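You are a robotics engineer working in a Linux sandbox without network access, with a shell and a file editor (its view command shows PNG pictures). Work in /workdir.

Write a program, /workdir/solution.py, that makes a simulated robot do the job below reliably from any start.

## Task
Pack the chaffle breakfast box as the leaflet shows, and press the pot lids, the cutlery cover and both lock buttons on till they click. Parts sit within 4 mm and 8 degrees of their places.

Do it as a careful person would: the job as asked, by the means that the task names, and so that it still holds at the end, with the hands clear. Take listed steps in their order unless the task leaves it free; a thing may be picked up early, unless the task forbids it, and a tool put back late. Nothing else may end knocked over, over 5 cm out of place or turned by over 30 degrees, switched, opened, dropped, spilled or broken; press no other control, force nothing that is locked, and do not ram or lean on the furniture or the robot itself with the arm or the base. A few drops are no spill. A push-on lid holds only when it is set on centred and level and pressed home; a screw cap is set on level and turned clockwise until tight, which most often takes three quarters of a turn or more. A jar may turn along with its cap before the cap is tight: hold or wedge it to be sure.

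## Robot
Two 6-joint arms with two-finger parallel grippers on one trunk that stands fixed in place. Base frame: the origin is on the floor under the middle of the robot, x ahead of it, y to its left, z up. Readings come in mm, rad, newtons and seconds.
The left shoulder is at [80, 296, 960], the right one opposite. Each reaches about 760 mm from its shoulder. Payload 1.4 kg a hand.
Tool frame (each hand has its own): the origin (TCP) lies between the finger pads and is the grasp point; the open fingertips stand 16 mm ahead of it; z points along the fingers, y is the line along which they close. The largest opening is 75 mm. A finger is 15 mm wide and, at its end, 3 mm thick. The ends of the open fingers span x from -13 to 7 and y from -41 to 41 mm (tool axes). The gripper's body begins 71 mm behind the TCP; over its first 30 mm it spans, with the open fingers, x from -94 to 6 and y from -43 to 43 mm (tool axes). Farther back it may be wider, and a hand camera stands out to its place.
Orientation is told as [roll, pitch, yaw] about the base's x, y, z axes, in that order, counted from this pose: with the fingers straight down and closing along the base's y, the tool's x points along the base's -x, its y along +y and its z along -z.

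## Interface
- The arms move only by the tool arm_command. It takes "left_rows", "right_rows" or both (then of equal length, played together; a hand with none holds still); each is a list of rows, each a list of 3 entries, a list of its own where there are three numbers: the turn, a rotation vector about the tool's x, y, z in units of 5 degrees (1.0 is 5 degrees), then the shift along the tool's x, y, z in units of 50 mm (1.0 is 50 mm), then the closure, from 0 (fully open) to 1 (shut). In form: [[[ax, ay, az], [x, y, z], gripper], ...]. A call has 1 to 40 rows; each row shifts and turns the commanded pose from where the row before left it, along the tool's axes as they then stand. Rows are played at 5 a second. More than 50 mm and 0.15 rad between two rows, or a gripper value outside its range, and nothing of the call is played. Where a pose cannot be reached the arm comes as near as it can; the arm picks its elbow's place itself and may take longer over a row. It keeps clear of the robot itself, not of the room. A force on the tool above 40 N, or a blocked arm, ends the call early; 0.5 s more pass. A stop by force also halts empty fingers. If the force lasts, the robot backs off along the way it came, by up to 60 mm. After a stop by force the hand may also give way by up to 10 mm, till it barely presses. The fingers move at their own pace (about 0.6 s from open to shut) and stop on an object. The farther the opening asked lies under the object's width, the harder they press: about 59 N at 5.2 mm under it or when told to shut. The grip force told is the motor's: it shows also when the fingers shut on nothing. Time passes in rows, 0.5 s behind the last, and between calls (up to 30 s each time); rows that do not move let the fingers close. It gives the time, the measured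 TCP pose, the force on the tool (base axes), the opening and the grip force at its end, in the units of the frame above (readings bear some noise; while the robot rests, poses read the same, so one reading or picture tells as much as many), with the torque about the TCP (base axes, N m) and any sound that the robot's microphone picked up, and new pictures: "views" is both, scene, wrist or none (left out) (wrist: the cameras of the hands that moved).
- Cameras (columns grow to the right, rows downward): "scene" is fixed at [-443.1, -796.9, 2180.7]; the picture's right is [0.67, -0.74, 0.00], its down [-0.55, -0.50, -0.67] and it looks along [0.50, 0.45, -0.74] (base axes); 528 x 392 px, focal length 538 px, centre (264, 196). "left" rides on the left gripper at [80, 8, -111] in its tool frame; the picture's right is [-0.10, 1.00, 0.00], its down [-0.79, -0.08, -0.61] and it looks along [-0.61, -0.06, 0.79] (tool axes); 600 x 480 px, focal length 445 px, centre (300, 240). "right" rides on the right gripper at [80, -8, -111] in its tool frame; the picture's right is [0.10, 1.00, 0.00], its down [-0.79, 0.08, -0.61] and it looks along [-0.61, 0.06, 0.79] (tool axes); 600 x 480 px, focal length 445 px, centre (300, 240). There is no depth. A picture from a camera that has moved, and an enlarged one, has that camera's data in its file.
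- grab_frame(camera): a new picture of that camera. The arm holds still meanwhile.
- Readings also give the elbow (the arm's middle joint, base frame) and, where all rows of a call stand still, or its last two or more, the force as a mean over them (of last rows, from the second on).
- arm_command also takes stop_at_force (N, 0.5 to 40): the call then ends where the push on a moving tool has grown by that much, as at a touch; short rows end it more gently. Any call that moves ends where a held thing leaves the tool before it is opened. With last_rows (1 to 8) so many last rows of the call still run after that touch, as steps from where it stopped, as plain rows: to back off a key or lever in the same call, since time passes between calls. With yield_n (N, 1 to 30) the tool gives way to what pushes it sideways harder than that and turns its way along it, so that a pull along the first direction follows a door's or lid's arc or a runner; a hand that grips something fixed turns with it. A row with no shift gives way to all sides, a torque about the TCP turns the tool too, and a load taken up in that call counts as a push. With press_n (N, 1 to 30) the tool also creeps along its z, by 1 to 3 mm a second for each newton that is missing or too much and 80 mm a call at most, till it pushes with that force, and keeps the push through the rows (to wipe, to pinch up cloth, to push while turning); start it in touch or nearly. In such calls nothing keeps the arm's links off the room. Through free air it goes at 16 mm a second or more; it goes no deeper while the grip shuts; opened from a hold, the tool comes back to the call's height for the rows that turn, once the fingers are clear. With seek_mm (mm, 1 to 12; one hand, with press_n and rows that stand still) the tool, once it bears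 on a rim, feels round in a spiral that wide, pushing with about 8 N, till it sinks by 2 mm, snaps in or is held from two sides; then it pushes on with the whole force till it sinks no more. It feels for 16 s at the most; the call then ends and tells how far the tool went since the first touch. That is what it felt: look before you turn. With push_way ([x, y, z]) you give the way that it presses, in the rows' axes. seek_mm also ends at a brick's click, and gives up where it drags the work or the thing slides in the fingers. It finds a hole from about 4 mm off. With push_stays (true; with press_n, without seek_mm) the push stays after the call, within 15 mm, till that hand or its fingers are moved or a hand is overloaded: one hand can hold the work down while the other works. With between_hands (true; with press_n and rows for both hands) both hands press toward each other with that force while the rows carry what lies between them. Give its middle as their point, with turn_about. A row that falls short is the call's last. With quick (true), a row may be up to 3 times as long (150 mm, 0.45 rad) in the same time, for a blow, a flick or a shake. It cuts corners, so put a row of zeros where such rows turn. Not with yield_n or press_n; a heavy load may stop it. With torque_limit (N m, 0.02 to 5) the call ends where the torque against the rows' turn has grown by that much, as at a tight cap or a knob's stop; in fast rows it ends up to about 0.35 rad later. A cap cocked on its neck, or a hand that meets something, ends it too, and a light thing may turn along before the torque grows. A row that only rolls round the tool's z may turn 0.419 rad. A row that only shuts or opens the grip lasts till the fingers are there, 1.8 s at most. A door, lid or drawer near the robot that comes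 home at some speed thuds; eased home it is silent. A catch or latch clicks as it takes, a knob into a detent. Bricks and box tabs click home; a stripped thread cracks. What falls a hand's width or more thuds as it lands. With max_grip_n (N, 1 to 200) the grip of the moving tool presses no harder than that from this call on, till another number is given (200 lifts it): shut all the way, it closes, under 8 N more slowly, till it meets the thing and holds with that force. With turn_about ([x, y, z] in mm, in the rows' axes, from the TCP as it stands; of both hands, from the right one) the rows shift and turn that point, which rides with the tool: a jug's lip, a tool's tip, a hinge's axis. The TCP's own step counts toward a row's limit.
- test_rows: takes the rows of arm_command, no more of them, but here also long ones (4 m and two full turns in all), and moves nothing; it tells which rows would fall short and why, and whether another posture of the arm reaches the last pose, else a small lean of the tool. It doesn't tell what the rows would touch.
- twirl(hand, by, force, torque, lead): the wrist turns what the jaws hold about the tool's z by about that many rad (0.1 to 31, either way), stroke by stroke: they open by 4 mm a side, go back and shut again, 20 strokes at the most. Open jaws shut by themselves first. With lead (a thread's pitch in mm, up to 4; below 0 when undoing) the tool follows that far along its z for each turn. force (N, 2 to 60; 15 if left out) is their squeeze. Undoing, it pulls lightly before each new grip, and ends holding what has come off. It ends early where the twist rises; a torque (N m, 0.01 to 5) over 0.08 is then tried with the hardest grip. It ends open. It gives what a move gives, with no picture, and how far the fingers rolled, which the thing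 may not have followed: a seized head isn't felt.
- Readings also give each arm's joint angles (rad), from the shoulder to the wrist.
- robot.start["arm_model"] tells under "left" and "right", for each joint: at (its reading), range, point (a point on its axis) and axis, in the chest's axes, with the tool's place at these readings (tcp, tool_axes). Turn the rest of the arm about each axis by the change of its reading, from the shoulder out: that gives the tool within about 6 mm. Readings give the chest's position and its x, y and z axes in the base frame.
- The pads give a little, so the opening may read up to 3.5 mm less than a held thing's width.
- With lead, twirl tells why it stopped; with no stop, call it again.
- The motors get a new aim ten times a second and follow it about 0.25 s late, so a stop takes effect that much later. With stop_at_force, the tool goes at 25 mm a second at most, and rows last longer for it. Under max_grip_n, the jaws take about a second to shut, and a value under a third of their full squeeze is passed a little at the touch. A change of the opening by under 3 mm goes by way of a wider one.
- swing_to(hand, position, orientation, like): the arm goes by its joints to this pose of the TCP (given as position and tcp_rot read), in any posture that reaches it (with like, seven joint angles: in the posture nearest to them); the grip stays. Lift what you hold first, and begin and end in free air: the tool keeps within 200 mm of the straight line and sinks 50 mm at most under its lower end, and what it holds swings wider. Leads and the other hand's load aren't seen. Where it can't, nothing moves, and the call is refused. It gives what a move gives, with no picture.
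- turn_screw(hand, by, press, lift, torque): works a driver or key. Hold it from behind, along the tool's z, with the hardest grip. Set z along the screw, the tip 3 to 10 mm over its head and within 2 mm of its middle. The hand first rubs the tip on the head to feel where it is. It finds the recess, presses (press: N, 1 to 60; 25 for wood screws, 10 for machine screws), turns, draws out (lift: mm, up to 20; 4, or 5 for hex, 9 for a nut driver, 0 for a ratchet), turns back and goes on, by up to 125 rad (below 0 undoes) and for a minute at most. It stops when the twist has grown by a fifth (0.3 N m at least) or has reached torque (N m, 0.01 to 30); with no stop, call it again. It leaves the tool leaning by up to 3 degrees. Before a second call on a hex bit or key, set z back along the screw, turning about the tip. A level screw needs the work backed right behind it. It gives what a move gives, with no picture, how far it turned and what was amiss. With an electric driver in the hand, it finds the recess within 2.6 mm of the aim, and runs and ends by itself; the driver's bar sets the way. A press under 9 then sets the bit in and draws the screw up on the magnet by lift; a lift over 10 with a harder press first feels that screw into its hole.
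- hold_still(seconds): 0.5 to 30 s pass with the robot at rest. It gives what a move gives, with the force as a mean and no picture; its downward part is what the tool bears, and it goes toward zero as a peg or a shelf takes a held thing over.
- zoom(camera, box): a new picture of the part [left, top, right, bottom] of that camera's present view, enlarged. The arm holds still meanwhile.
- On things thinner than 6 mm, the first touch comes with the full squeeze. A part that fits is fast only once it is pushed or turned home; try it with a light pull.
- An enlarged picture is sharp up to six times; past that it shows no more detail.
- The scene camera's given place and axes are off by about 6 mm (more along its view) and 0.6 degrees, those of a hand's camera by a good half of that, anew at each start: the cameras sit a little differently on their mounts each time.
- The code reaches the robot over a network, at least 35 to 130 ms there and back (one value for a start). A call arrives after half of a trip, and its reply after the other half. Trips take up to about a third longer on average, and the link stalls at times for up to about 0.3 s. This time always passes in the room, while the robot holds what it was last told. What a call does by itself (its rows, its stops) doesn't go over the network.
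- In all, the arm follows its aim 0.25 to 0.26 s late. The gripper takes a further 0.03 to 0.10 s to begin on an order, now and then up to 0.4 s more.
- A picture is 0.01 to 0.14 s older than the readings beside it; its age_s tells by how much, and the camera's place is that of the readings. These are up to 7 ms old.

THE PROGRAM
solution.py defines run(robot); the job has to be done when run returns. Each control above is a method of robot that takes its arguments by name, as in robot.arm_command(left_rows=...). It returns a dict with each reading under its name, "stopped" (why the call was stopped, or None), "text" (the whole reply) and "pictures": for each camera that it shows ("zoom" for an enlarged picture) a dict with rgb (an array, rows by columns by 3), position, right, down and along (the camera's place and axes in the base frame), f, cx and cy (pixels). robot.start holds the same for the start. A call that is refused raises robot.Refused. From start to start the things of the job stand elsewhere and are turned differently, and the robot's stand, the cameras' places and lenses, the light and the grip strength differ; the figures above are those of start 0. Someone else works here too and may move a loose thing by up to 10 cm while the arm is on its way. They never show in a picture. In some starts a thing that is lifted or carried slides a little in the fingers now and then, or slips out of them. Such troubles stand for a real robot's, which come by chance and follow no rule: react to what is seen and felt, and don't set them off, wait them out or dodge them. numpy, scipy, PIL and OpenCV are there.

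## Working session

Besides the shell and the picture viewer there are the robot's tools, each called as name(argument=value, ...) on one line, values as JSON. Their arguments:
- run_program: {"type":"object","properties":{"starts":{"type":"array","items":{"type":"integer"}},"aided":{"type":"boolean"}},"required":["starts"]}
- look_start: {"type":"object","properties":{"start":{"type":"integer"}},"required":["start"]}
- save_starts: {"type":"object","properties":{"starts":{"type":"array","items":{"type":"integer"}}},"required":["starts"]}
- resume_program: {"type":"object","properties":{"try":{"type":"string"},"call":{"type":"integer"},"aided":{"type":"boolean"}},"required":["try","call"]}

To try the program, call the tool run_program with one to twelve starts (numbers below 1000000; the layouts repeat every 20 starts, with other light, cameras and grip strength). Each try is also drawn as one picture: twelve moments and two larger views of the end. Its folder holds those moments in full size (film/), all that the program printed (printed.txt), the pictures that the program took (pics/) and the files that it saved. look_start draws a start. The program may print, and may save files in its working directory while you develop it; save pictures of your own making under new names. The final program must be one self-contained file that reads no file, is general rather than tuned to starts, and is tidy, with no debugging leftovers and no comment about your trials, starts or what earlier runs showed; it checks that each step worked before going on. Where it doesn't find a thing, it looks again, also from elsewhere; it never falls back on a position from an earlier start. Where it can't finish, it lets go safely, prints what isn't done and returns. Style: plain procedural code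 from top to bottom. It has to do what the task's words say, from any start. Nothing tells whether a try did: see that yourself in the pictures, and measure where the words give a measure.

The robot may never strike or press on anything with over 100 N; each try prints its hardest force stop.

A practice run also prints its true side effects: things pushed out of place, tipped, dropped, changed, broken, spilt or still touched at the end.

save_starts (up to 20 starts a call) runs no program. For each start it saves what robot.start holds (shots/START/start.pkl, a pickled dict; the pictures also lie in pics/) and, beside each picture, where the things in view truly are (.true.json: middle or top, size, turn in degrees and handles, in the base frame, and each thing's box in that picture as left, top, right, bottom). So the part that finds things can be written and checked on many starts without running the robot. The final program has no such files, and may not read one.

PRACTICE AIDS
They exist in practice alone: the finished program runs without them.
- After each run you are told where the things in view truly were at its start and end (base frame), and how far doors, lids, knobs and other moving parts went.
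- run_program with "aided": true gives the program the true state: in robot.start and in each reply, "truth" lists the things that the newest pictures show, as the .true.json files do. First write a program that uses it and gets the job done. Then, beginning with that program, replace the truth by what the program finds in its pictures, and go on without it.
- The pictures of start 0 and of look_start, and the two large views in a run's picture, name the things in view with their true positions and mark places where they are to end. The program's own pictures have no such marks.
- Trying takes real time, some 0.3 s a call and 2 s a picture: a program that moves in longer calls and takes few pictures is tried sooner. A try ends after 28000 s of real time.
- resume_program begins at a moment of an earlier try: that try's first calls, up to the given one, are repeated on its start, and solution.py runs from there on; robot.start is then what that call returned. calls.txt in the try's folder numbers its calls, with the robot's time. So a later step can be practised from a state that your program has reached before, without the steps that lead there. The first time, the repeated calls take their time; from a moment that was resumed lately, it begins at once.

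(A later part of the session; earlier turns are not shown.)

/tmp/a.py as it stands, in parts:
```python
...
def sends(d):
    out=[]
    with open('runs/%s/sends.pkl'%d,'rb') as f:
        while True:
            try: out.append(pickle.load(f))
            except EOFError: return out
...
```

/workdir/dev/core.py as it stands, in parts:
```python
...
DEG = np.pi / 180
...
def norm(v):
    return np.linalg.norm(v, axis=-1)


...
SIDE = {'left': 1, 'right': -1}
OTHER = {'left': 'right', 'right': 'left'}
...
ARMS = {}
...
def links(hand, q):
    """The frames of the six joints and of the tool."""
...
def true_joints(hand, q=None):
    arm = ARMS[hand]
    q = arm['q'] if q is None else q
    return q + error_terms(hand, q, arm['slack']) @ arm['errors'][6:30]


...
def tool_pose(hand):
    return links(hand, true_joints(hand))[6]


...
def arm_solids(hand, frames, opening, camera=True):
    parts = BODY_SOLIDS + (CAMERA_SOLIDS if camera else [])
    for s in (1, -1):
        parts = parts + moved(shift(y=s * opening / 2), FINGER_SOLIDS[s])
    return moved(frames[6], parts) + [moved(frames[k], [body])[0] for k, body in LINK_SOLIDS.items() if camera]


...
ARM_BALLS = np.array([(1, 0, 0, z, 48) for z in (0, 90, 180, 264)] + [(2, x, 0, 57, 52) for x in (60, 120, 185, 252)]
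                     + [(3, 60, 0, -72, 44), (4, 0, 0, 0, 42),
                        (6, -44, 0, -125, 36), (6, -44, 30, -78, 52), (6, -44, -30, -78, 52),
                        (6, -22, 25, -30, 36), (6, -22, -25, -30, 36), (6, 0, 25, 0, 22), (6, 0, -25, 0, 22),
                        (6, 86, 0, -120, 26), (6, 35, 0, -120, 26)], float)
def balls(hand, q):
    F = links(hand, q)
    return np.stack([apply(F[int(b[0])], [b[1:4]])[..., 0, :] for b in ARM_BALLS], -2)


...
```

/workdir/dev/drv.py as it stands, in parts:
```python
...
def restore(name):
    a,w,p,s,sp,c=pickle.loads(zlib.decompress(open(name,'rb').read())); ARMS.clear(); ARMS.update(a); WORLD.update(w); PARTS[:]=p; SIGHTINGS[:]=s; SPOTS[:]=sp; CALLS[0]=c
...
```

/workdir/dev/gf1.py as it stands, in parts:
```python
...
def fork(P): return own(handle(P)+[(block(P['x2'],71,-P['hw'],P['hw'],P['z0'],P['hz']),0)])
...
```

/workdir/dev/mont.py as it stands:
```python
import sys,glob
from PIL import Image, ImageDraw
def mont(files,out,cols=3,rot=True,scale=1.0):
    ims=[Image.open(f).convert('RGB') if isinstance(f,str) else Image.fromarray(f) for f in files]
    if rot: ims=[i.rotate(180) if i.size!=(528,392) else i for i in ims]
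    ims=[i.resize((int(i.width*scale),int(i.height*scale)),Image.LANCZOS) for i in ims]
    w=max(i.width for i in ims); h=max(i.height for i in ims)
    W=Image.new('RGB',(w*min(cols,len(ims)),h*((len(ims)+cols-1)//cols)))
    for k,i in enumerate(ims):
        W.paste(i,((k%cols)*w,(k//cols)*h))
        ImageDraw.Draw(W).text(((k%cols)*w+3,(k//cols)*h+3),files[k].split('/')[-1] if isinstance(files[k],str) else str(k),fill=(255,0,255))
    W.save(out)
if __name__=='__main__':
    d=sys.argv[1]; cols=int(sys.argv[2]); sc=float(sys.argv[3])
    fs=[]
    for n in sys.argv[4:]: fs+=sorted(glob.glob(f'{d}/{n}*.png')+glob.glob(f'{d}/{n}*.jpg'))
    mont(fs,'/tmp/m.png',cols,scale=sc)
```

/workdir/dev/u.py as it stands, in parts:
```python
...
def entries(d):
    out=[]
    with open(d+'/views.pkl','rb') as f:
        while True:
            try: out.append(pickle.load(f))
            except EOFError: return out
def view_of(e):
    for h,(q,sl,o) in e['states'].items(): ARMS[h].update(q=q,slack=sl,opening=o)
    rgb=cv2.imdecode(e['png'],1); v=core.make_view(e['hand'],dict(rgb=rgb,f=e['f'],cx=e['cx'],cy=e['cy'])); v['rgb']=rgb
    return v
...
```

View /tmp/m.png

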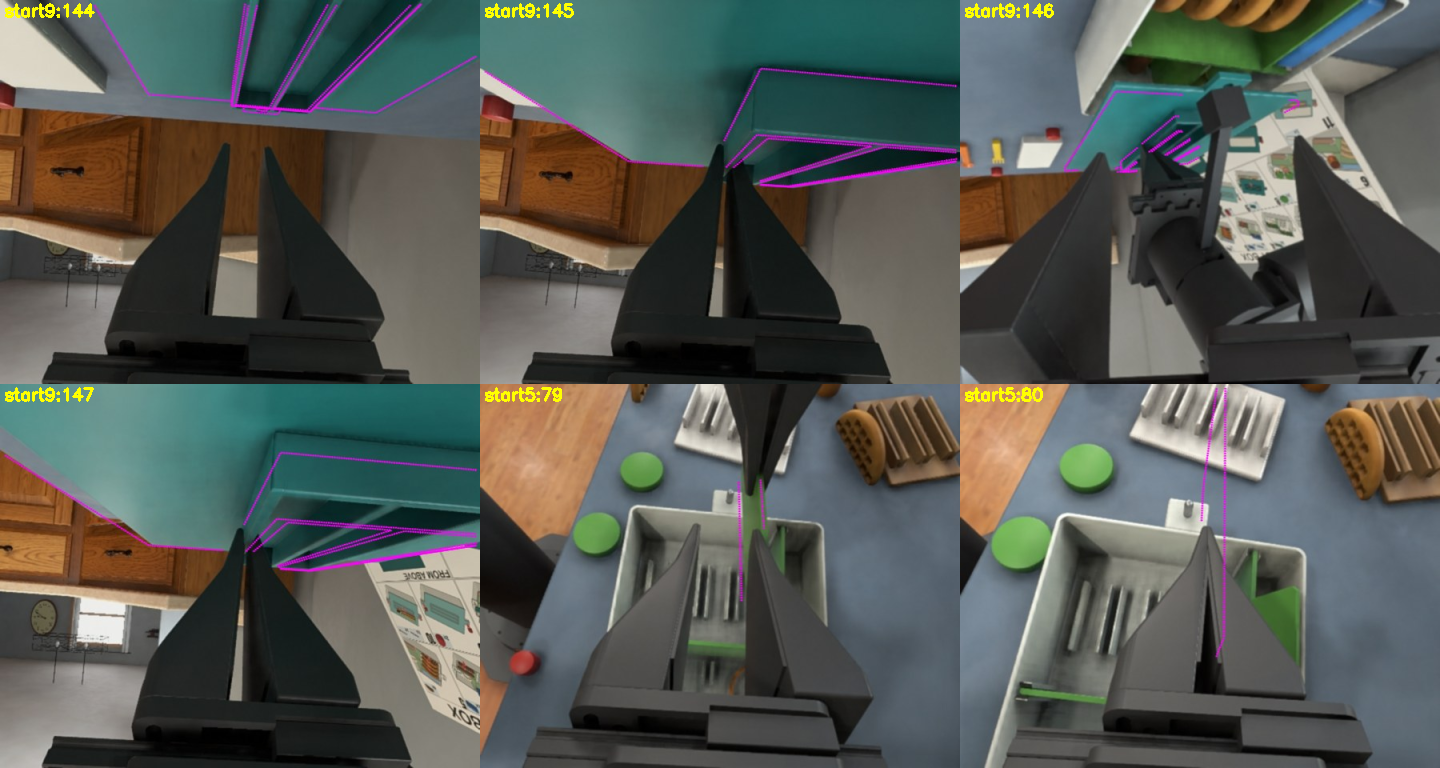

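```bash
cd /workdir
cat src/h_grips.py src/d_space.py
```

```text
# ---------------------------------------------------------------- choosing grips

PAD = np.array([(x, 0, z) for z in np.arange(14, -11, -2.5) for x in np.arange(3, max(-13, 0.92 * z - 19), -2.5)])
FACE_CENTRE = np.array([100, 70])


def pinch(width, corners, enough, frame=np.eye(4), merit=0.):
    """Two opposite faces of a part, across the y of a frame; enough is the area (mm2) that holds well."""
    face = np.zeros(2 * FACE_CENTRE[::-1], np.float32)
    cv2.fillConvexPoly(face, cv2.convexHull(np.round(corners + FACE_CENTRE).astype(np.int32)), 1)
    return dict(width=width, face=cv2.blur(face, (3, 3)), points=cv2.findNonZero(face)[:, 0] - FACE_CENTRE,
                enough=enough, frame=frame, merit=merit)


def area(x0, x1, z0, z1):
    return block(x0, x1, 0, 0, z0, z1)[:, ::2]


def lying_pinch(height, length, thick):
    """Across the height of a plate that has fallen over."""
    return pinch(height, area(-length / 2, length / 2, -thick / 2, thick / 2), 10 * thick, shift(z=height / 2) @ about(0, np.pi / 2), -1.)


PINCHES = {
    'long divider': [pinch(3, area(-77, 77, 2, 53), 200), lying_pinch(54, 150, 6)],
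    'short divider': [pinch(3, area(-50, 50, 2, 53), 200), lying_pinch(54, 96, 6)],
    'chaffle': [pinch(12.8, 43 * np.c_[np.cos(np.linspace(0, np.pi)), np.sin(np.linspace(0, np.pi))], 170), lying_pinch(46.4, 12, 9)],
    'ice pack': [pinch(24, area(-41, 41, 5, 48), 140), lying_pinch(53, 80, 13)],
    'sausage': [pinch(19.8, area(-36, 36, 8, 12), 50)],
    'syrup pot': [pinch(38.2, area(-2, 2, 1, 37), 70)], 'cheese pot': [pinch(38.2, area(-2, 2, 1, 37), 70)],
    'pot lid': [pinch(45.2, area(-2, 2, 1, 9), 32)], 'button': [pinch(20, area(-2, 2, 1, 12), 42)],
    'fork': [pinch(10.8, area(-65, 18, 2, 8), 50)], 'spoon': [pinch(10.8, area(-65, 18, 2, 8), 50)],
    'cover': [pinch(57.2, area(-78, 78, 1, 11), 90)],
    'lid': [pinch(49.6, area(-75, 75, 5, 16), 100)] + [pinch(2.6, area(-40, 40, 5, 16), 100, shift(y=y), -1.) for y in (-23.5, 23.5)],
    'box': [pinch(9.5, area(-4.7, 4.7, 25, 54), 130, shift(y=s * 78.1)) for s in (1, -1)]
    + [pinch(2.5, area(30 * e, 95 * e, 30, 61), 220, shift(y=s * 81.5)) for s in (1, -1) for e in (1, -1)]}
SLANTED = {'long divider': 1., 'short divider': 1., 'chaffle': 1.2, 'ice pack': 1.2, 'sausage': 0.8,
           'lid': 0.3, 'cover': 0.15, 'fork': 0.4, 'spoon': 0.4}
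DROPS = {'sausage': 8, 'ice pack': 26, 'fork': 11, 'spoon': 11, 'chaffle': 8}
LEVEL_MERIT = np.array([-np.inf, 0, 1.4, 2.3, 2.8, 3.])
HOVER = 45.


def shape_grips(name, which, tools):
    """Centres tool poses, in the part's frame, between the faces of their pinches and tells how well they hold.

    A tool may come at a slant; 'grip' is its pose once the part has turned into the fingers.
    A grip is 'sound' if the part may be lifted with it.
    """
    count = len(tools)
    out = dict(which=which, tool=tools.copy(), grip=tools.copy(), sound=np.zeros(count, bool),
               span=np.zeros(count), width=np.zeros(count), mark=np.zeros(count))
    for k, faces in enumerate(PINCHES[name]):
        these = which == k
        local = inverse(faces['frame']) @ tools[these]
        pads, sign = apply(local, PAD), np.sign(local[:, 1, 1])
        across = local[:, :3, 1] * sign[:, None]
        reaches, areas, middle = [], [], 0
        for s in (1, -1):
            way = (s * faces['width'] / 2 - pads[..., 1]) / across[:, 1:2]
            hits = pads[..., ::2] + way[..., None] * across[:, None, ::2]
            touch = lookup(faces['face'], hits + FACE_CENTRE)
            reaches.append(np.where(touch > 0.3, s * way, -200).max(1, initial=-200))
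            areas.append(touch.sum(1) * 6.25)
            middle = middle + (touch * hits[..., 0]).sum(1) / (2 * touch.sum(1) + 1e-6)
        local[:, :3, 3] += across * (reaches[0] - reaches[1])[:, None] / 2
        slant, hold = np.arccos(np.minimum(across[:, 1], 1)), np.minimum(*areas) / faces['enough']
        square = screw(np.c_[0 * across, unit(np.cross(across, [0, 1, 0])) * slant[:, None]]) @ local
        square[:, :3, 3] = local[:, :3, 3] * [1, 0, 1]
        lever = abs(middle - apply(inverse(faces['frame']), [KINDS[name]['middle']])[0, 0])
        out['tool'][these], out['grip'][these] = faces['frame'] @ local, faces['frame'] @ square
        out['span'][these], out['width'][these] = sum(reaches), faces['width']
        out['sound'][these] = (hold > 0.6) & (slant < (0.08 if 'divider' in name else 0.22))
        out['mark'][these] = np.where((hold > 0.25) & (slant < SLANTED.get(name, 0) + 0.01),
                                      faces['merit'] + 4 * np.minimum(hold, 1) - lever / 30 - 3 * slant, -np.inf)
    return out


def some_of(table, rows):
    return {key: column[rows] for key, column in table.items()}


def together(*tables):
    return {key: np.concatenate([table[key] for table in tables]) for key in tables[0]}


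def best_of(table, count=None):
    order = np.argsort(-table['mark'])
    return some_of(table, order[np.isfinite(table['mark'][order])][:count])


def spots_on(name, which):
    """Poses on the upper faces of pinches."""
    spots = np.zeros((len(which), 4, 4))
    for k, faces in enumerate(PINCHES[name]):
        x, z = faces['points'][RANDOM.integers(len(faces['points']), size=(2, (which == k).sum()))].T
        spots[which == k] = faces['frame'] @ shift(x[:, 0], 0, z.max(1))
    return spots


def pad_spots(count):
    return shift(*-PAD[RANDOM.integers(len(PAD) // 2, size=count)].T)


def square_grips(name, count):
    """Grips that come square to the faces."""
    which = RANDOM.integers(len(PINCHES[name]), size=count)
    turns = about(1, np.pi + RANDOM.uniform(-1.3, 1.3, count) * RANDOM.choice([0.3, 1], count)) @ about(2, RANDOM.choice([0, np.pi], count))
    return shape_grips(name, which, spots_on(name, which) @ turns @ pad_spots(count))


def slanting_grips(hand, part, count=20000):
    """Grips that come from where the arm can reach."""
    name, away, batches = part['kind'], (centre_of(part) - shoulder(hand))[:2], []
    least = np.arcsin(np.clip((norm(away) - 600) / 240, 0, 0.75))
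    while len(batches) < 15 and sum(np.isfinite(batch['mark']).sum() for batch in batches) < 1500:
        which = RANDOM.integers(len(PINCHES[name]), size=count)
        yaw, lean, roll = RANDOM.uniform([-1.3, least, -2.1], [1.3, 1.3, 2.1], (count, 3)).T
        yaw = np.arctan2(away[1], away[0]) + yaw * RANDOM.choice([0.4, 1], count)
        tools, spots = about(2, yaw) @ about(1, -lean) @ about(2, roll) @ about(1, np.pi), part['pose'] @ spots_on(name, which)
        tools[:, :3, 3] = spots[:, :3, 3]
        good = np.flatnonzero(abs((tools[:, :3, 1] * spots[:, :3, 1]).sum(1)) > np.cos(SLANTED[name]))
        tools, which = tools[good] @ pad_spots(len(good)), which[good]
        good = np.flatnonzero(tools[:, 2, 3] + (tools[:, 2, :3] @ np.vstack(BODY + CAMERA).T).min(1) > TABLE + 2)
        good = good[comfort(hand, tools[good]) > 0][:3000]
        batches.append(shape_grips(name, which[good], inverse(part['pose']) @ tools[good]))
    return together(*batches)


def comfort(hand, tools, q=None):
    """How easily the arm takes tool poses: 1 with room to spare, below 0 where it cannot."""
    q = solve_joints(hand, tools) if q is None else q
    reach = 516 * (np.cos(0.09) - np.cos((np.nan_to_num(q[..., 2]) - 0.24) / 2))
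    return np.minimum(np.minimum(joint_room(hand, q) / 0.15, reach / 20), 1)


def rate(hand, tools, openings, worth, maps, lift):
    """Marks for tool poses at which to take or leave a part, coming from and going to a height above."""
    shape = tools.shape[:-2]
    tools, openings, worth = tools.reshape(-1, 4, 4), np.broadcast_to(openings, shape).ravel(), np.broadcast_to(worth, shape).ravel()
    marks, worth = np.full(len(tools), -np.inf), worth - np.arccos(np.clip(-tools[:, 2, 2], -1, 1)) ** 2
    some = np.flatnonzero(np.isfinite(worth) & (tools[:, 2, 2] < -0.25))
    for height in (lift, 0):
        q = solve_joints(hand, shift(z=height) @ tools[some])
        ease = comfort(hand, None, q)
        worth[some] += ease
        some, q = some[ease > 0.1], q[ease > 0.1]
    marks[some] = worth[some] + LEVEL_MERIT[clearance(tools[some], openings[some], maps)] - 0.12 * abs(q - true_joints(hand))[:, 5]
    cramped = np.isfinite(marks[some]) & (norm((tools[some, :3, 3] - shoulder(hand))[:, :2]) < 370)
    marks[some[cramped][body_gap(hand, q[cramped]) < 0]] = -np.inf
    return marks.reshape(shape)


def spin_of(name, numbers):
    """Turns about a part's spin axis, chosen by numbers from 0 to 1."""
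    shape = KINDS[name]
    angles = {2: 2 * np.pi * numbers, 0: 0.7 * (2 * numbers - 1) * abs(2 * numbers - 1), None: 0 * numbers}[shape['spin']]
    return shift(*shape['middle']) @ about(shape['spin'] or 0, angles) @ shift(*-shape['middle'])


def taking(part, maps):
    """The task of picking a part up. A way of doing it: the spin of the grip about the part, and the opening."""
    name = part['kind']

    def tools_for(grips, ways):
        return (part['pose'] @ spin_of(name, ways[:, 0]) @ grips['tool'][:, None],
                np.minimum(grips['span'][:, None] + 7 + 22 * ways[:, 1].clip(0, 1), FULL_OPENING))

    def judge(hand, grips, ways):
        tools, openings = tools_for(grips, ways)
        tipping = abs((part['pose'] @ (grips['tool'] - grips['grip']))[:, 2, 1:2])
        return rate(hand, tools, openings, -(6 if 'divider' in name else 0 if name == 'sausage' else 3) * tipping - openings / 60, maps, HOVER)
    return dict(key='take', judge=judge, tools=tools_for, size=2, count=4 if KINDS[name]['spin'] is None else 40)


def seating(part, seat, maps):
    """The task of setting a part into its seat. A way of doing it: its spin, its end for end, the height to let go from."""
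    name, lift = part['kind'], max(25., TABLE + RIM + 14 - seat[2, 3])

    def drop_for(ways):
        return DROPS.get(name, 0) * (1.3 * ways[:, 2] - 0.3).clip(0, 1)

    def poses_for(ways):
        return seat @ about(2, np.pi * (ways[:, 1] > 0.5) * KINDS[name]['flip']) @ spin_of(name, ways[:, 0])

    def judge(hand, grips, ways):
        tools = shift(z=drop_for(ways)) @ poses_for(ways) @ grips['grip'][:, None]
        return rate(hand, tools, grips['width'][:, None] + (-2 if name in ('fork', 'spoon') else 4), -0.15 * drop_for(ways), maps, lift)
    return dict(key='leave', judge=judge, drop=drop_for, poses=poses_for, size=3, lift=lift,
                count=40 if KINDS[name]['spin'] is not None else 12 if name in DROPS else 4)


def parking(part, maps, hands, reserved=()):
    """The task of standing a part on a free spot within reach of one of the hands. A way of doing it: turn and place."""
    shape, here = KINDS[part['kind']], centre_of(part)[:2]
    taken = np.where(WORLD['table'], maps[0], 2 * TABLE)
    stamp(taken, reserved)
    room = cv2.distanceTransform((taken < TABLE + 2).astype(np.uint8), cv2.DIST_L2, 3)
    spots = np.argwhere(room[::5, ::5] > 16 + shape['size'][1] / 2) * 5 + ORIGIN
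    spots = spots[np.argsort(np.min([np.maximum(norm(spots - shoulder(h)[:2]), 480) for h in hands], 0) + norm(spots - here) / 5)[:2500]]

    def poses_for(ways):
        x, y = spots[(ways[:, 1] % 1 * len(spots)).astype(int)].T
        return shift(x, y, TABLE) @ about(2, 2 * np.pi * ways[:, 0])

    def judge(hand, grips, ways):
        poses = poses_for(ways)
        free = room[cells(apply(poses, shape['cloud']))].min(1)
        far = np.min([norm(poses[:, :2, 3] - shoulder(h)[:2]) for h in hands], 0)
        worth = np.where(free > 14, np.minimum(free, 35) / 12 - 3, -np.inf) - np.maximum(far - 480, 0) / 30 - norm(poses[:, :2, 3] - here) / 400
        return rate(hand, poses @ grips['grip'][:, None], grips['width'][:, None] + 10, worth, maps, HOVER)
    return dict(key='leave', judge=judge, drop=lambda ways: 0 * ways[:, 0], poses=poses_for, size=2, lift=HOVER, count=240)


def with_task(hand, grips, task, known=None, more=1):
    """The grips that serve for a task as well, each with its best way of doing it; known ways are varied."""
    count = task['count'] * more
    ways = (RANDOM.permuted(np.indices((count, task['size']))[0], axis=0) + RANDOM.random((count, task['size']))) / count
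    if known is not None:
        varied = known[RANDOM.integers(len(known), size=count // 3)]
        ways = np.vstack([known[:2], varied + RANDOM.normal(size=varied.shape) * RANDOM.choice([0.015, 0.1], varied.shape), ways[:count // 4 + 1]])
    marks = task['judge'](hand, grips, ways)
    return best_of({**grips, 'mark': grips['mark'] + marks.max(1), task['key']: ways[marks.argmax(1)]})


def improved(hand, name, grips, tasks, rounds=3):
    """Of the grips and of variations of the best, those that serve for all the tasks, the best first."""
    grips = best_of(grips)
    for task in tasks:
        grips = with_task(hand, grips, task)
    for turn in range(rounds if len(grips['mark']) else 0):
        parents = some_of(grips, (RANDOM.random(200) ** 2 * min(len(grips['mark']), 16)).astype(int))
        slanting = abs(parents['tool'] - parents['grip']).max((1, 2)) > 0.005
        moves = RANDOM.normal(size=(200, 6)) * [5, 0, 3, 0.1, 0.16, 0.1] * RANDOM.choice([0.25, 1], (200, 1)) * 0.8 ** turn
        moves[~slanting, 3::2] = 0
        children = shape_grips(name, parents['which'], parents['tool'] @ screw(moves))
        children = best_of(some_of(children, children['sound'] >= parents['sound']))
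        for task in tasks:
            children = with_task(hand, children, task, grips[task['key']][:8])
        grips = best_of(together(grips, children))
    return grips


def top_mark(grips):
    return grips['mark'].max(initial=-np.inf)


def sound_first(grips):
    return some_of(grips, grips['sound']) if grips['sound'].any() else grips


def picks(hand, part, maps):
    """The ways for a hand to get hold of a part, the best first; only the sound ones if there are any."""
    name, task = part['kind'], taking(part, maps)
    grips = sound_first(improved(hand, name, square_grips(name, 300 if KINDS[name]['spin'] is not None else 1500), [task]))
    if name in SLANTED and not (top_mark(grips) > 7 and grips['sound'][0]):
        grips = best_of(together(grips, improved(hand, name, slanting_grips(hand, part), [task], rounds=8)))
    return sound_first(grips)


def leavings(hand, name, task):
    """The grips with which a hand can set a part down, the best first."""
    return sound_first(improved(hand, name, square_grips(name, 20000 // max(task['count'], 25)), [task], rounds=2))


# ---------------------------------------------------------------- passing a part from hand to hand

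HAND_BALLS = np.array([(x, s * y, z, r, s) for s in (1, -1) for x, y, z, r in
                       ((-2, 1, 10, 7), (-7, 2, -1, 11), (-13, 4, -17, 18), (-12, 8, -42, 19), (-40, 8, -48, 22))]
                      + [(x, y, -82, 42, 0) for x in (-22, -66) for y in (-31, 31)]
                      + [(-44, 0, -130, 36, 0), (-44, 0, -175, 40, 0), (86, 0, -120, 27, 0), (35, 0, -120, 22, 0)], float)
APPROACH = 50.


def hand_balls(tools, openings):
    return apply(tools, HAND_BALLS[:, :3] + np.multiply.outer(openings, HAND_BALLS[:, 4:] * [0, 0.5, 0]))


def varied(grips, count):
    """The best grips, leaving out those that are much like a better one."""
    for step in (5, 7, 10, 14, 20):
        keys = np.c_[grips['which'], grips['grip'][:, :3, 3] / step, grips['grip'][:, :3, 2] * 28 / step, grips['grip'][:, :3, 1]].round()
        rows = np.sort(np.unique(keys, axis=0, return_index=True)[1])
        if len(rows) < 1.5 * count:
            break
    return some_of(grips, rows[:count])


def plan_handover(hand, name, given, taken, maps):
    """The best pair of grips for giving and for taking a part, with the part's pose in the air; None if there is none."""
    given, other, shape = varied(given, 50), OTHER[hand], KINDS[name]
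    taken = varied(taken, 4000 // (len(given['mark']) + 4))
    turns = shape['alike'][::9 if shape['spin'] is not None else 1]
    taken = together(*[{**taken, 'grip': turn @ taken['grip']} for turn in turns])
    radii, giver, gaps = HAND_BALLS[:, 3], hand_balls(given['grip'], given['width']).astype(np.float32), np.inf
    for back in (0, 25):
        taker = hand_balls(taken['grip'] @ shift(z=-back), taken['width'] + 18).astype(np.float32)
        gaps = np.minimum(gaps, [(norm(taker[:, :, None] - balls) - radii[:, None] - radii).min((1, 2)) for balls in giver])
        body = (norm(taker[:, 10:, None] - shape['cloud']) - radii[10:, None]).min((1, 2))
        gaps = np.where(body > 0, gaps, -1)
    marks = np.where(gaps > 3, given['mark'][:, None] + taken['mark'] + np.minimum(gaps, 12) / 6, -np.inf)
    for _ in range(12):
        i, j = np.unravel_index(marks.argmax(), marks.shape)
        if not np.isfinite(marks[i, j]):
            break
        poses = shift(*RANDOM.uniform([300, -130, TABLE + 110], [480, 130, TABLE + 240], (5000, 3)).T)
        poses[:, :3, :3] = Rotation.from_quat(RANDOM.normal(size=(5000, 4))).as_matrix()
        ease = np.ones(len(poses))
        for h, tool in ((hand, given['grip'][i]), (other, taken['grip'][j]), (other, taken['grip'][j] @ shift(z=-APPROACH))):
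            ease = np.minimum(ease, comfort(h, poses @ tool))
            poses, ease = poses[ease > 0.5], ease[ease > 0.5]
        q, other_q = solve_joints(hand, poses @ given['grip'][i]), solve_joints(other, poses @ taken['grip'][j])
        a, b = balls(hand, q), balls(other, other_q)
        apart = norm(a[:, :, None] - b[:, None]) - ARM_BALLS[:, 4:] - ARM_BALLS[:, 4]
        room = np.min([apart[:, :10].min((1, 2)), apart[:, :, :10].min((1, 2)), body_gap(hand, q) + 10, body_gap(other, other_q) + 10,
                       arm_gap(other, other_q, home(hand)) - 30, headroom(hand, q, maps), headroom(other, other_q, maps), above(poses, shape['cloud'], maps[-1])], 0)
        if (room > 20).any():
            worth = np.where(room > 20, ease + np.minimum(room, 50) / 50 - (poses[:, 2, 3] - TABLE) / 150, -np.inf)
            return dict(given=some_of(given, [i]), taken=some_of(taken, [j]), pose=poses[worth.argmax()], mark=marks[i, j])
        marks -= 0.3 * np.outer(given['grip'][:, :3, 2] @ given['grip'][i, :3, 2] > 0.95, taken['grip'][:, :3, 2] @ taken['grip'][j, :3, 2] > 0.95)
        marks[i, j] = -np.inf
    return None

# ---------------------------------------------------------------- free space

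TABLE = 740.
ORIGIN = np.array([100., -1000.])
MAP_SIZE = (900, 1800)
MARGINS = (1, 2, 4, 7, 12)
PARTS = []


def cells(points):
    ij = (points[..., :2] - ORIGIN).astype(np.int32)
    return np.clip(ij[..., 0], 0, MAP_SIZE[0] - 1), np.clip(ij[..., 1], 0, MAP_SIZE[1] - 1)


def stamp(heights, solids):
    """Raises a height map to the tops of solids."""
    for planes, corners in solids:
        i, j = cells(np.array([corners.min(0) - 10, corners.max(0) + 10]))
        x, y = np.ogrid[i[0]:i[1] + 1, j[0]:j[1] + 1]
        a, b, c, d = planes.T[:, :, None, None].astype(np.float32)
        c = np.where(abs(c) < 1e-4, np.float32(1e-4), c)
        z = -(a * (x + ORIGIN[0] + 0.5).astype(np.float32) + (b * (y + ORIGIN[1] + 0.5) + d).astype(np.float32)) / c
        up = c[:, 0, 0] > 0
        top = z[up].min(0)
        window = heights[i[0]:i[1] + 1, j[0]:j[1] + 1]
        np.maximum(window, np.where(top > z[~up].max(0), top, 0), out=window)


def standing(without=()):
    return [p for p in PARTS if p['pose'] is not None and not p['hand'] and not any(p is w for w in without)]


def relief(without=(), extra=()):
    """Height maps of all that stands on the table, one for each margin that may be kept from it."""
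    things = np.zeros(MAP_SIZE, np.float32)
    for part in standing(without):
        stamp(things, moved(part['pose'], KINDS[part['kind']]['solids']))
    stamp(things, extra)
    return [cv2.dilate(np.maximum(things + 0.5 * m, WORLD['fixtures']), np.ones((2 * m + 1, 2 * m + 1), np.uint8))
            for m in MARGINS]


def finger_cloud():
    """Points on both shut fingers, and the side that each belongs to."""
    points = []
    for z in np.r_[16:-20:-4, -20:-72:-6]:
        x0, x1, thick = (np.interp(-z, -FINGER[:, 0], FINGER[:, k]) for k in (1, 2, 3))
        xs = np.linspace(x0, x1, 4 if z == 16 else 3)
        points += [(x, s * y, z, s) for s in (1, -1) for x in xs for y in (0, thick)]
    return np.array(points)


def block_cloud(corners, spacing):
    low, high = corners.min(0), corners.max(0)
    points = np.array(list(itertools.product(*(np.linspace(a, b, int((b - a) / spacing) + 2) for a, b in zip(low, high)))))
    return points[((points == low) | (points == high)).sum(1) > 1]


FINGER_CLOUD = finger_cloud()
BODY_CLOUD = np.vstack([block_cloud(corners, 16) for corners in BODY + CAMERA])


def fingers(opening):
    return FINGER_CLOUD[:, :3] + FINGER_CLOUD[:, 3:] * [0, opening / 2, 0]


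def over_cells(tools, points, openings=0.):
    """For points that ride with tools, their heights and their cells in the flattened map. A fourth column tells the finger."""
    rows = np.concatenate([tools[:, :3, :3], tools[:, :3, 1:2] * np.reshape(openings, (-1, 1, 1)) / 2, tools[:, :3, 3:]], -1)
    rows[:, :2, 4] -= ORIGIN
    columns = np.c_[points, np.zeros((len(points), 4 - points.shape[1])), np.ones(len(points))].astype(np.float32)
    x, y, z = (rows[:, k].astype(np.float32) @ columns.T for k in range(3))
    return z, x.astype(np.int32) * MAP_SIZE[1] + y.astype(np.int32)


def above(tools, points, heights):
    z, cell = over_cells(tools, points)
    return (z - heights.take(cell, mode='clip')).min(1)


def clearance(tools, openings, maps):
    """For each tool pose, how many of the margins the hand keeps; 0 where it collides."""
    level = np.zeros(len(tools), int)
    for first in range(0, len(tools), 1000):
        some = np.arange(first, min(first + 1000, len(tools)))
        z, cell = over_cells(tools[some], FINGER_CLOUD, openings[some])
        for heights in maps:
            free = (z > heights.take(cell, mode='clip')).all(1)
            if heights is maps[0]:
                free[free] = above(tools[some[free]], BODY_CLOUD, maps[3]) > 4
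            some, z, cell = some[free], z[free], cell[free]
            level[some] += 1
    return level


ARM_BALLS = np.array([(1, 0, 0, z, 48) for z in (0, 90, 180, 264)] + [(2, x, 0, 57, 52) for x in (60, 120, 185, 252)]
                     + [(3, 60, 0, -72, 44), (4, 0, 0, 0, 42),
                        (6, -44, 0, -125, 36), (6, -44, 30, -78, 52), (6, -44, -30, -78, 52),
                        (6, -22, 25, -30, 36), (6, -22, -25, -30, 36), (6, 0, 25, 0, 22), (6, 0, -25, 0, 22),
                        (6, 86, 0, -120, 26), (6, 35, 0, -120, 26)], float)


def balls(hand, q):
    F = links(hand, q)
    return np.stack([apply(F[int(b[0])], [b[1:4]])[..., 0, :] for b in ARM_BALLS], -2)


def body_gap(hand, q):
    """How far the hand is from where it would meet its own upper arm, the arms' plate or the trunk."""
    centres = balls(hand, q)[..., 9:, :]
    along = apply(inverse(links(hand, q)[1]), centres)
    gaps = [norm(along - np.clip(along, 0, [0, 0, 264])) - 50,
            norm(np.maximum(centres[..., ::2] - [150, 890], 0)) - 8,
            norm(np.maximum(abs(centres[..., :2]) - [90, 130], 0))]
    return (np.min(gaps, 0) - ARM_BALLS[9:, 4]).min(-1)


def carried(hand):
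    """The corners of the part in the hand, in the tool frame."""
    part = ARMS[hand]['part']
    return apply(part['grasp'], KINDS[part['kind']]['cloud']) if part else np.zeros((0, 3))


def arm_gap(hand, q, other_q=None):
    """The distance between the arms, with what they hold, for each set of joint angles."""
    clouds = []
    for h, angles in ((hand, q), (OTHER[hand], true_joints(OTHER[hand]) if other_q is None else other_q)):
        load = carried(h)
        load = load[::len(load) // 24 + 1]
        clouds.append((np.concatenate([balls(h, angles), apply(links(h, angles)[6], load)], -2),
                       np.r_[ARM_BALLS[:, 4], np.full(len(load), 15.)]))
    (a, ra), (b, rb) = clouds
    return (norm(a[..., :, None, :] - b[..., None, :, :]) - ra[:, None] - rb).min((-1, -2))


def headroom(hand, q, maps):
    """How far the arm and its load stay above the things on the table."""
    cloud = np.vstack([BODY_CLOUD, fingers(ARMS[hand]['opening']), carried(hand)])
    wrist = balls(hand, q)[:, 6:10] - [0, 0, 40]
    return np.minimum(above(links(hand, q)[6], cloud, maps[-1]), (wrist[..., 2] - maps[-1][cells(wrist)]).min(1))


def raised(hand, q, height):
    """Joint angles with the tool lifted, and drawn back where it would be out of reach."""
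    tool = links(hand, q)[6]
    inward = unit(shoulder(hand)[:2] - tool[:2, 3])
    for back in (0, 10, 25, 50, 90):
        new = solve_joints(hand, shift(*(inward * back), height) @ tool)
        new[3] = min(new[3], HIGH[3] - 0.02 + ARMS[hand]['errors'][9])
        if joint_room(hand, new) > 0:
            return new
    return q


def home(hand):
    s = SIDE[hand]
    return solve_joints(hand, shift(290, 440 * s, 950) @ about(2, 0.55 * s) @ about(1, np.pi - 0.1))


def route(hand, goal, maps):
    """A way for the joints that passes over everything, or None. An open pot is kept level."""
    start, part = true_joints(hand), ARMS[hand]['part']
    full = bool(part) and KINDS[part['kind']].get('full', False)

    def gaps(q):
        lean = np.arccos(np.clip((links(hand, q)[6] @ part['grasp'])[:, 2, 2], -1, 1)).max() / DEG if full else 0
        return np.array([headroom(hand, q, maps).min(), arm_gap(hand, q).min(), body_gap(hand, q).min(), 12 - lean])
    least = np.minimum([10, 25, 0, 0], gaps(np.array([start, goal])) - [1, 4, 1, 3])
    ways = [[start, goal]]
    for height in (25, 55, 90, 140):
        a, b = raised(hand, start, height), raised(hand, goal, height)
        ways += [[start, b, goal], [start, a, goal], [start, a, b, goal]]
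    a, b = solve_joints(hand, links(hand, np.array([start, goal]))[6] @ shift(z=-70))
    ways += [way for way in ([start, b, goal], [start, a, goal], [start, a, b, goal]) if joint_room(hand, np.array(way[1:-1])).min() > 0]
    back = start + (home(hand) - start) * [1, 0, 0, 0, 0, 0]
    ways += [[start, via, raised(hand, goal, 70), goal] for via in (back, (start + home(hand)) / 2)]
    ways += [[start, raised(hand, start, 70), home(hand), raised(hand, goal, 70), goal]]
    for direct, way in itertools.product((True, False) if full else (False, True), ways):
        if direct:
            tools = links(hand, way)[6]
            way = np.vstack([start] + [straight(hand, a, b)[1:] for a, b in zip(tools, tools[1:])])
            if joint_room(hand, way[1:]).min() < -0.01 or abs(np.diff(way, axis=0)).max() > 1:
                continue
        if (gaps(in_rows(hand, way, 0.3)) >= least).all():
            return list(way)
    return None


def travel(hand, goal, maps=None, rest=0):
    """Brings an arm to true joint angles through free air; the other arm makes way if need be."""
    maps, other, loaded = maps or relief(), OTHER[hand], bool(ARMS[hand]['part'])
    may_yield = norm(true_joints(other) - home(other)) > 0.1 and norm(goal - home(hand)) > 0 and not ARMS[other]['part']
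    way = None if may_yield and arm_gap(hand, goal) < 30 else route(hand, goal, maps)
    if way is None and may_yield:
        travel(other, home(other), maps)
        way = route(hand, goal, maps)
    if way is None:
        raise Setback(f'no free way for the {hand} arm')
    way = [ARMS[hand]['aim']] + [read_joints(hand, q) + ARMS[hand]['sag'] for q in way[1:]]
    send(hand, in_rows(hand, np.clip(way, LOW - [0, 0, 0.06, 0, 0, 0], HIGH), 0.7 if loaded else 1., loaded), rest)
```

```bash
cd /workdir; cat dev/u.py | head -80; sed -n '316,323p' runs/020_start5/calls.txt | cut -c1-400; cat > /tmp/s1.py <<'E'
import sys,pickle; sys.path.insert(0,'/workdir/dev')
from u import *
def load(d):
    out=[]
    with open('/workdir/runs/%s/sends.pkl'%d,'rb') as f:
        while True:
            try: out.append(pickle.load(f))
            except EOFError: return out
if __name__=='__main__':
    S=load(sys.argv[1])
    for i,(h,q0,a0,aim,q,F,c1,c2,p) in enumerate(S):
        if int(sys.argv[2])<=i<=int(sys.argv[3]): print(i,h,c1,c2,p,'q',(q/DEG).round(1),'aim-q',((aim-q)/DEG).round(2))
E
python3 /tmp/s1.py 020_start5 0 900 | grep -n -A9 -E "travel set_down long|travel hand_over None" | cut -c1-170 | head -40
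```

```text
import os; os.environ['OMP_NUM_THREADS']='1'; os.environ['OPENBLAS_NUM_THREADS']='1'
import core
from core import *
import pickle,time
from mont import mont
cv2.setNumThreads(1)
np.set_printoptions(precision=2, suppress=True, linewidth=200)
def reset():
    SPOTS.clear(); ARMS.clear(); SIGHTINGS.clear(); PARTS.clear(); WORLD.clear()
    for h in SIDE: ARMS[h]=dict(slack=np.zeros(6),errors=ERROR_MEANS.copy(),casts=[],sag=np.zeros(6),closure=0.,part=None); set_errors(h,ERROR_MEANS.copy())
    WORLD.update(heard=0,box=dict(kind='box',pose=None,hand=None))
def rgb_of(view): return view['rgb'] if 'rgb' in view else np.clip((view['soft']/512)**2-4,0,255).astype(np.uint8)
def draw(view,items,s=1.,im=None,blockers=()):
    if im is None: im=cv2.resize(rgb_of(view),None,fx=s,fy=s,interpolation=cv2.INTER_CUBIC)
    for shape,pose,*col in items:
        P=outline(view,pose,shape,list(blockers),3)
        for p in linearised(view,pose,P)[0]: cv2.circle(im,tuple(int(round(a)) for a in ((p+.5)*s-.5)*16),10,col[0] if col else (255,0,255),-1,cv2.LINE_AA,4)
    return im
LOG=[]
def log(*a):
    with open('log.txt','a') as f: print('%6.1f #%d'%(WORLD.get('t') or 0,len(LOG)),*a,file=f)
def record(keep=True):
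    """log every picture (png) with arm states and truth"""
    orig=core.make_view; oread=core.read
    def rd(reply):
        if 'truth' in reply: WORLD['truth']=reply['truth']
        WORLD['t']=reply.get('t',WORLD.get('t'))
        return oread(reply)
    def mv(hand,pic):
        v=orig(hand,pic); v['n']=len(LOG)
        e=dict(hand=hand,f=pic['f'],cx=pic['cx'],cy=pic['cy'],png=cv2.imencode('.png',pic['rgb'],[cv2.IMWRITE_PNG_COMPRESSION,1])[1],states=v['states'],truth=WORLD.get('truth'),tag=WORLD.get('tag'),t=WORLD.get('t'))
        LOG.append(None)
        with open('views.pkl','ab') as f: pickle.dump(e,f)
        return v
    core.make_view=mv; core.read=rd
def entries(d):
    out=[]
    with open(d+'/views.pkl','rb') as f:
        while True:
            try: out.append(pickle.load(f))
            except EOFError: return out
def view_of(e):
    for h,(q,sl,o) in e['states'].items(): ARMS[h].update(q=q,slack=sl,opening=o)
    rgb=cv2.imdecode(e['png'],1); v=core.make_view(e['hand'],dict(rgb=rgb,f=e['f'],cx=e['cx'],cy=e['cy'])); v['rgb']=rgb
    return v
def save_state(name='state.pkl'):
    pickle.dump((ARMS,{k:v for k,v in WORLD.items() if k!='robot'},PARTS,SIGHTINGS,SPOTS),open(name,'wb'))
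def load_state(name):
    a,w,p,s,*sp=pickle.load(open(name,'rb')); ARMS.clear(); ARMS.update(a); WORLD.update(w); PARTS[:]=p; SIGHTINGS[:]=s
    for h,a in ARMS.items(): set_errors(h,np.r_[a['errors'],np.zeros(35-len(a['errors']))])
    if sp: SPOTS[:]=sp[0]
    else: SPOTS[:]=WORLD.pop('spots'); SIGHTINGS[:]=[(h,q,sl,[(k,seen,spread)]) for h,q,sl,k,seen,spread in s]
def show_cal():
    for h,a in ARMS.items(): e=a['errors']; print(h,sum(s[0]==h for s in SIGHTINGS),e[:3],*np.degrees(e[3:6])[None],*np.degrees(e[6:30]).reshape(-1,6),e[30:])
def residuals():
    R=[]
    for hand,q,slack,things in SIGHTINGS:
        C=camera_model(hand,q,slack)[0]
        for k,seen,spread in things:
            m=inverse(seen)@inverse(C)@SPOTS[k]; a=seen[:3,3]; b=(inverse(C)@SPOTS[k])[:3,3]
            R.append(np.r_[norm(np.cross(unit(a),b)),unscrew(m)@np.linalg.solve(spread,unscrew(m)),k])
    return np.array(R)
NAMES={'breakfast box':'box','chaffle half':'chaffle','sausage link':'sausage','cream cheese pot':'cheese pot','breakfast box lid':'lid','travel fork':'fork','travel spoon':'spoon','lock button':'button','cutlery cover':'cover'}
def truth_of(E):
    T=[]
    for e in E:
        for t in e['truth'] or []:
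            T=[o for o in T if not(o['name']==t['name'] and norm(np.array(o['centre'])-t['centre'])<12)]+[t]
    return T
def truth_poses(T,box=None):
    b=[t for t in T if t['name']=='breakfast box'][-1]
    G=(WORLD['box']['pose'] if box is None else box)@inverse(shift(*b['centre'][:2],740)@about(2,b['yaw']*DEG))
    G=shift(*(apply(G,[b['centre']])[0,:2]-b['centre'][:2]),0)
    return [(NAMES.get(t['name'],t['name']),G@shift(*t['centre'])@about(2,t['yaw']*DEG)@shift(*-KINDS[NAMES.get(t['name'],t['name'])]['middle']),t) for t in T if NAMES.get(t['name'],t['name']) in KINDS]
RUNS=sorted(__import__('glob').glob('/workdir/runs/009_start*')+__import__('glob').glob('/workdir/runs/013_start*'))
def recal(d):
    reset(); load_state(d+'/state.pkl'); E=entries(d); old=list(SIGHTINGS); SIGHTINGS.clear()
    for e in E:
        m=[s for s in old if s[0]==e['hand'] and norm(s[1]-e['states'][e['hand']][0])<1e-6]
        if m and e['tag'] in('find','cal'):
316 428.0 s arm_command
317 428.9 s arm_command
318 429.9 s arm_command
319 430.9 s arm_command
320 432.7 s arm_command
321 436.4 s arm_command
322 436.5 s grab_frame
323 437.8 s arm_command
143:142 left travel set_down long divider q [ 57.8  63.8  33.9  52.3 129.5  55. ] aim-q [0.09 0.54 0.05 0.19 0.27 0.02]
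144-143 right travel look_from None q [ -23.4   30.8   82.5   73.1   39.2 -113.6] aim-q [ 0.22  0.53 -0.35 -0.02 -0.32  0.16]
145-144 left slide settle long divider q [ 57.9  63.6  39.4  48.  130.   54.6] aim-q [-0.01 -0.47 -0.55  0.03  0.18 -0.38]
146-145 left slide settle long divider q [ 57.8  62.5  39.7  47.7 129.9  53.9] aim-q [-0.09  0.48 -1.91  1.22 -0.01 -0.01]
147-146 left slide settle long divider q [ 57.6  63.5  37.8  48.8 129.8  53.9] aim-q [ 0.03  0.6  -0.67  0.58  0.1   0.4 ]
148-147 left slide settle long divider q [ 57.6  63.7  38.5  48.8 129.8  54.2] aim-q [-0.06  0.   -0.57  0.25  0.23  0.21]
149-148 left slide settle long divider q [ 57.6  63.3  38.   48.8 129.9  54.1] aim-q [-0.05 -0.02 -0.76  0.22  0.15  0.23]
150-149 left slide settle long divider q [ 57.6  63.5  40.1  47.5 129.9  54.1] aim-q [-0.06  0.54 -2.2   1.59  0.04  0.18]
151-150 left slide lower long divider q [ 57.5  63.4  38.8  47.9 129.9  54.4] aim-q [-0.02  0.13 -0.81  0.2   0.12 -0.07]
152-151 left slide lower long divider q [ 57.8  63.7  40.3  46.9 129.9  54.4] aim-q [-0.22  0.13 -0.67 -0.03  0.11 -0.15]
--
224:223 right travel hand_over None q [ 0.  42.3 83.5 65.4 30.5 75. ] aim-q [-0.18  1.27  0.25 -2.38  1.52  1.28]
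225-224 right slide settle None q [ 2.6 47.2 80.3 62.1 26.9 76.5] aim-q [ 0.59  2.11 -0.75 -2.48  2.91  0.99]
226-225 right slide settle None q [ 3.  48.1 80.1 61.6 27.9 76.1] aim-q [ 0.48  1.84 -0.03 -3.05  3.51  1.35]
227-226 right slide settle None q [ 3.1 48.5 80.2 60.7 28.  76.1] aim-q [ 0.36  1.61  0.1  -3.03  3.77  1.61]
228-227 right slide settle None q [ 5.7 48.4 84.8 50.9 29.3 82.9] aim-q [ 1.06  1.16 -0.22 -2.3   1.94  1.11]
229-228 right slide settle None q [ 5.9 48.4 84.5 51.1 30.1 82.5] aim-q [ 1.08  0.9  -0.68 -2.42  1.08  1.14]
230-229 right slide settle None q [ 5.9 48.4 84.6 50.8 30.1 82.9] aim-q [ 1.18  0.85 -0.54 -2.11  0.37  1.08]
231-230 right slide settle None q [ 6.  48.7 84.2 51.3 30.1 82.4] aim-q [ 1.27  0.7  -0.26 -2.66  0.16  1.34]
232-231 right grip hand_over None q [ 6.2 48.6 84.4 49.9 30.1 83.1] aim-q [ 1.07  0.78 -0.46 -1.23  0.17  0.6 ]
233-232 left grip let_go short divider q [ 36.6  31.1  89.6   9.3  54.5 -31.9] aim-q [ 0.51 -0.43 -0.6  -0.66 -0.55  0.33]
--
235:234 left travel hand_over None q [-31.9   3.1 105.8  59.7  90.6  -3.2] aim-q [-0.13 -0.51  0.97 -0.55 -0.    0.59]
236-235 right grip let_go short divider q [ 7.2 48.9 84.1 49.2 30.3 83.2] aim-q [ 0.07  0.52 -0.16 -0.53 -0.07  0.51]
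237-236 right slide rise None q [ 8.1 42.8 75.5 63.1 31.1 84. ] aim-q [ 0.03 -0.74  0.6  -0.29  0.03  0.25]
238-237 left travel look_from None q [ 21.    7.9  92.1  50.7  80.  -62. ] aim-q [ 0.3   0.5  -0.01 -0.5   0.1   0.16]
239-238 left travel look_from None q [ 41.2  15.9  80.7  64.6  94.8 -44.9] aim-q [-0.11  0.79 -0.81  0.4   0.15  0.09]
240-239 left travel look_from None q [ 63.9  13.2  87.5  62.9 115.5 -21.7] aim-q [ 0.3   0.62 -0.8   0.07  0.45  0.59]
241-240 left travel travel None q [-31.8   2.9 106.6  59.3  90.8  -3.4] aim-q [-0.04 -0.31  0.2  -0.16 -0.19  0.97]
242-241 right travel look_from None q [ 37.2  18.8  69.9  79.2  99.9 114.1] aim-q [ 0.45 -0.01 -0.66  0.45  0.21  0.36]
243-242 right travel look_from None q [ 40.5  -0.8  95.1  64.3 103.6 112.9] aim-q [ 0.22 -0.26  0.06 -0.05  0.36 -0.16]
244-243 right travel look_from None q [ 29.5 -10.6 125.5  50.   95.5  79.6] aim-q [-0.3   0.03  0.1  -0.29 -0.46 -0.42]
```

```bash
cd /workdir; ls runs/020_start5/film runs/020_start5/pics | head -20; cat > /tmp/h1.py <<'E'
import sys,glob; sys.path.insert(0,'/workdir/dev')
from u import *
import drv
drv.START='5'; drv.restore(sorted(glob.glob('/workdir/ck/5_397*.ck'))[0])
E=entries('/workdir/runs/020_start5')
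ims=[]
for n in (78,79):
    v=view_of(E[n]); im=v['rgb'].copy()
    o=OTHER[v['hand']]
    for hand in SIDE: print(hand,tool_pose(hand).round(2))
    for sol in arm_solids(o,links(o,true_joints(o)),ARMS[o]['opening']):
        p,z=project(v,sol[1])[:2] if isinstance(project(v,sol[1]),tuple) else (project(v,sol[1]),None)
        if np.abs(p).max()<3000: cv2.polylines(im,[cv2.convexHull(p[:,:2].astype(np.int32))],True,(0,255,255),1)
    ims.append(im)
a,b=[balls(h,true_joints(h)) for h in SIDE]
d=norm(a[:,None]-b)-ARM_BALLS[:,4:]-ARM_BALLS[:,4]
for k in np.argsort(d.ravel())[:6]: print(np.unravel_index(k,d.shape),d.ravel()[k].round())
cv2.imwrite('/tmp/m.png',np.hstack(ims)[...,::-1])
E
grep -n "^def \|^[A-Z_]* =" src/e_vision.py src/f_looking.py src/g_finding.py | cut -c1-150; python3 /tmp/h1.py
```

```text
runs/020_start5/film:
00_0s.png
01_39s.png
02_63s.png
03_99s.png
04_154s.png
05_216s.png
06_269s.png
07_372s.png
08_515s.png
09_669s.png
10_745s.png
11_843s.png

runs/020_start5/pics:
000_left.json
000_left.png
000_right.json
000_right.png
000_scene.json
src/e_vision.py:4:def colour_tables():
src/e_vision.py:14:COLOUR_TABLES = colour_tables()
src/e_vision.py:17:def make_view(hand, picture):
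src/e_vision.py:38:def spread_at(pose, mm, degrees):
src/e_vision.py:43:def pose_view(view):
src/e_vision.py:56:def take(hand):
src/e_vision.py:60:def colour_map(view, colour):
src/e_vision.py:64:def lookup(image, u):
src/e_vision.py:70:def pixels(view, points):
src/e_vision.py:75:def paint(view, solids):
src/e_vision.py:89:def solids_of(parts):
src/e_vision.py:93:def outline(view, pose, shape, blockers, spacing=5):
src/e_vision.py:122:def linearised(view, pose, points):
src/e_vision.py:130:def edges(view, u, points, reach):
src/e_vision.py:154:def track(shape, pose, views, prior, reaches=(8, 5, 3, 2, 2), blockers=(), centre=None):
src/e_vision.py:190:COMPASS = np.float32([np.cos(np.arange(20) * np.pi / 10), np.sin(np.arange(20) * np.pi / 10)])
src/e_vision.py:193:def overlap(view, maps, shape, poses):
src/e_vision.py:215:def hunting_maps(view, shape, blockers=()):
src/e_vision.py:220:def hunt(shape, poses, views, maps, spread, rounds=6, keep=12):
src/e_vision.py:233:def on_plane(view, u, z):
src/e_vision.py:243:ERROR_UNITS = np.r_[np.ones(3), np.full(27, DEG), np.ones(3), DEG, DEG]
src/e_vision.py:244:ERROR_MEANS = ERROR_UNITS * np.r_[0, 0, 0, -0.3, 0, 0,
src/e_vision.py:250:ERROR_SIGMAS = ERROR_UNITS * np.r_[2.3, 2.3, 4.3, 0.2, 0.15, 0.27,
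src/e_vision.py:256:JOINT_NOISE = np.array([0.05, 0.03, 0.03, 0.03, 0.03, 0.03]) * DEG
src/e_vision.py:257:SIGHTINGS = []
src/e_vision.py:258:SPOTS = []
src/e_vision.py:261:def camera_model(hand, q, slack):
src/e_vision.py:269:def calibrate(rounds=3):
src/e_vision.py:301:def note_sightings(view, fits):
src/e_vision.py:310:def alone(view):
src/e_vision.py:315:def search_box(view, near=None, blockers=()):
src/f_looking.py:4:FOCAL = 445.
src/f_looking.py:7:def camera_choices(hand, targets, distances, maps, count=1500):
src/f_looking.py:22:def planned_view(hand, q):
src/f_looking.py:29:def in_sight(hand, q, points):
src/f_looking.py:38:def effort(hand, q):
src/f_looking.py:42:def look_from(hand, choices, maps):
src/f_looking.py:53:def note_box(view, fit, elsewhere):
src/f_looking.py:61:def find_box():
src/f_looking.py:76:def calibrate_arm(hand, wanted=9):
src/f_looking.py:99:def survey(low, high, times=2):
src/f_looking.py:124:def begin(robot):
src/g_finding.py:5:def centre_of(part):
src/g_finding.py:9:def sees(view, points):
src/g_finding.py:15:def votes(views, colour, low, size, z, step):
src/g_finding.py:29:def seeds(shape, views, low, high, count, flat):
src/g_finding.py:53:def best_views(views, point, count=5):
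src/g_finding.py:60:def in_front(view, point, others):
src/g_finding.py:66:def near(point, others, distance=260):
src/g_finding.py:70:def at_rest(shape, pose):
src/g_finding.py:79:def prior_at(pose, point, frame, *sigmas):
src/g_finding.py:87:def dropped(shape, pose, others):
src/g_finding.py:106:def fit_flat(shape, pose, views, others, give=0.3):
src/g_finding.py:111:def fit_loose(shape, pose, views, others):
src/g_finding.py:125:def fit_at(shape, seed, views, others, flat):
src/g_finding.py:149:def clashes(shape, pose, others):
src/g_finding.py:155:def find(name, views, low, high, wanted=1, flat=False):
src/g_finding.py:170:def recalibrate(views, things):
src/g_finding.py:190:def patches(mask, opened=1, closed=1):
src/g_finding.py:197:def map_table(views):
left [[ -0.09   0.99   0.14 446.92]
 [  0.59   0.16  -0.79 -73.54]
 [ -0.8    0.01  -0.6  918.82]
 [  0.     0.     0.     1.  ]]
right [[  -0.06    0.99   -0.12  442.6 ]
 [   0.52    0.14    0.84 -135.23]
 [   0.85   -0.01   -0.52  937.89]
 [   0.      0.      0.      1.  ]]Traceback (most recent call last):
  File "/tmp/h1.py", line 12, in <module>
    p,z=project(v,sol[1])[:2] if isinstance(project(v,sol[1]),tuple) else (project(v,sol[1]),None)
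                                            ^^^^^^^
NameError: name 'project' is not defined
```

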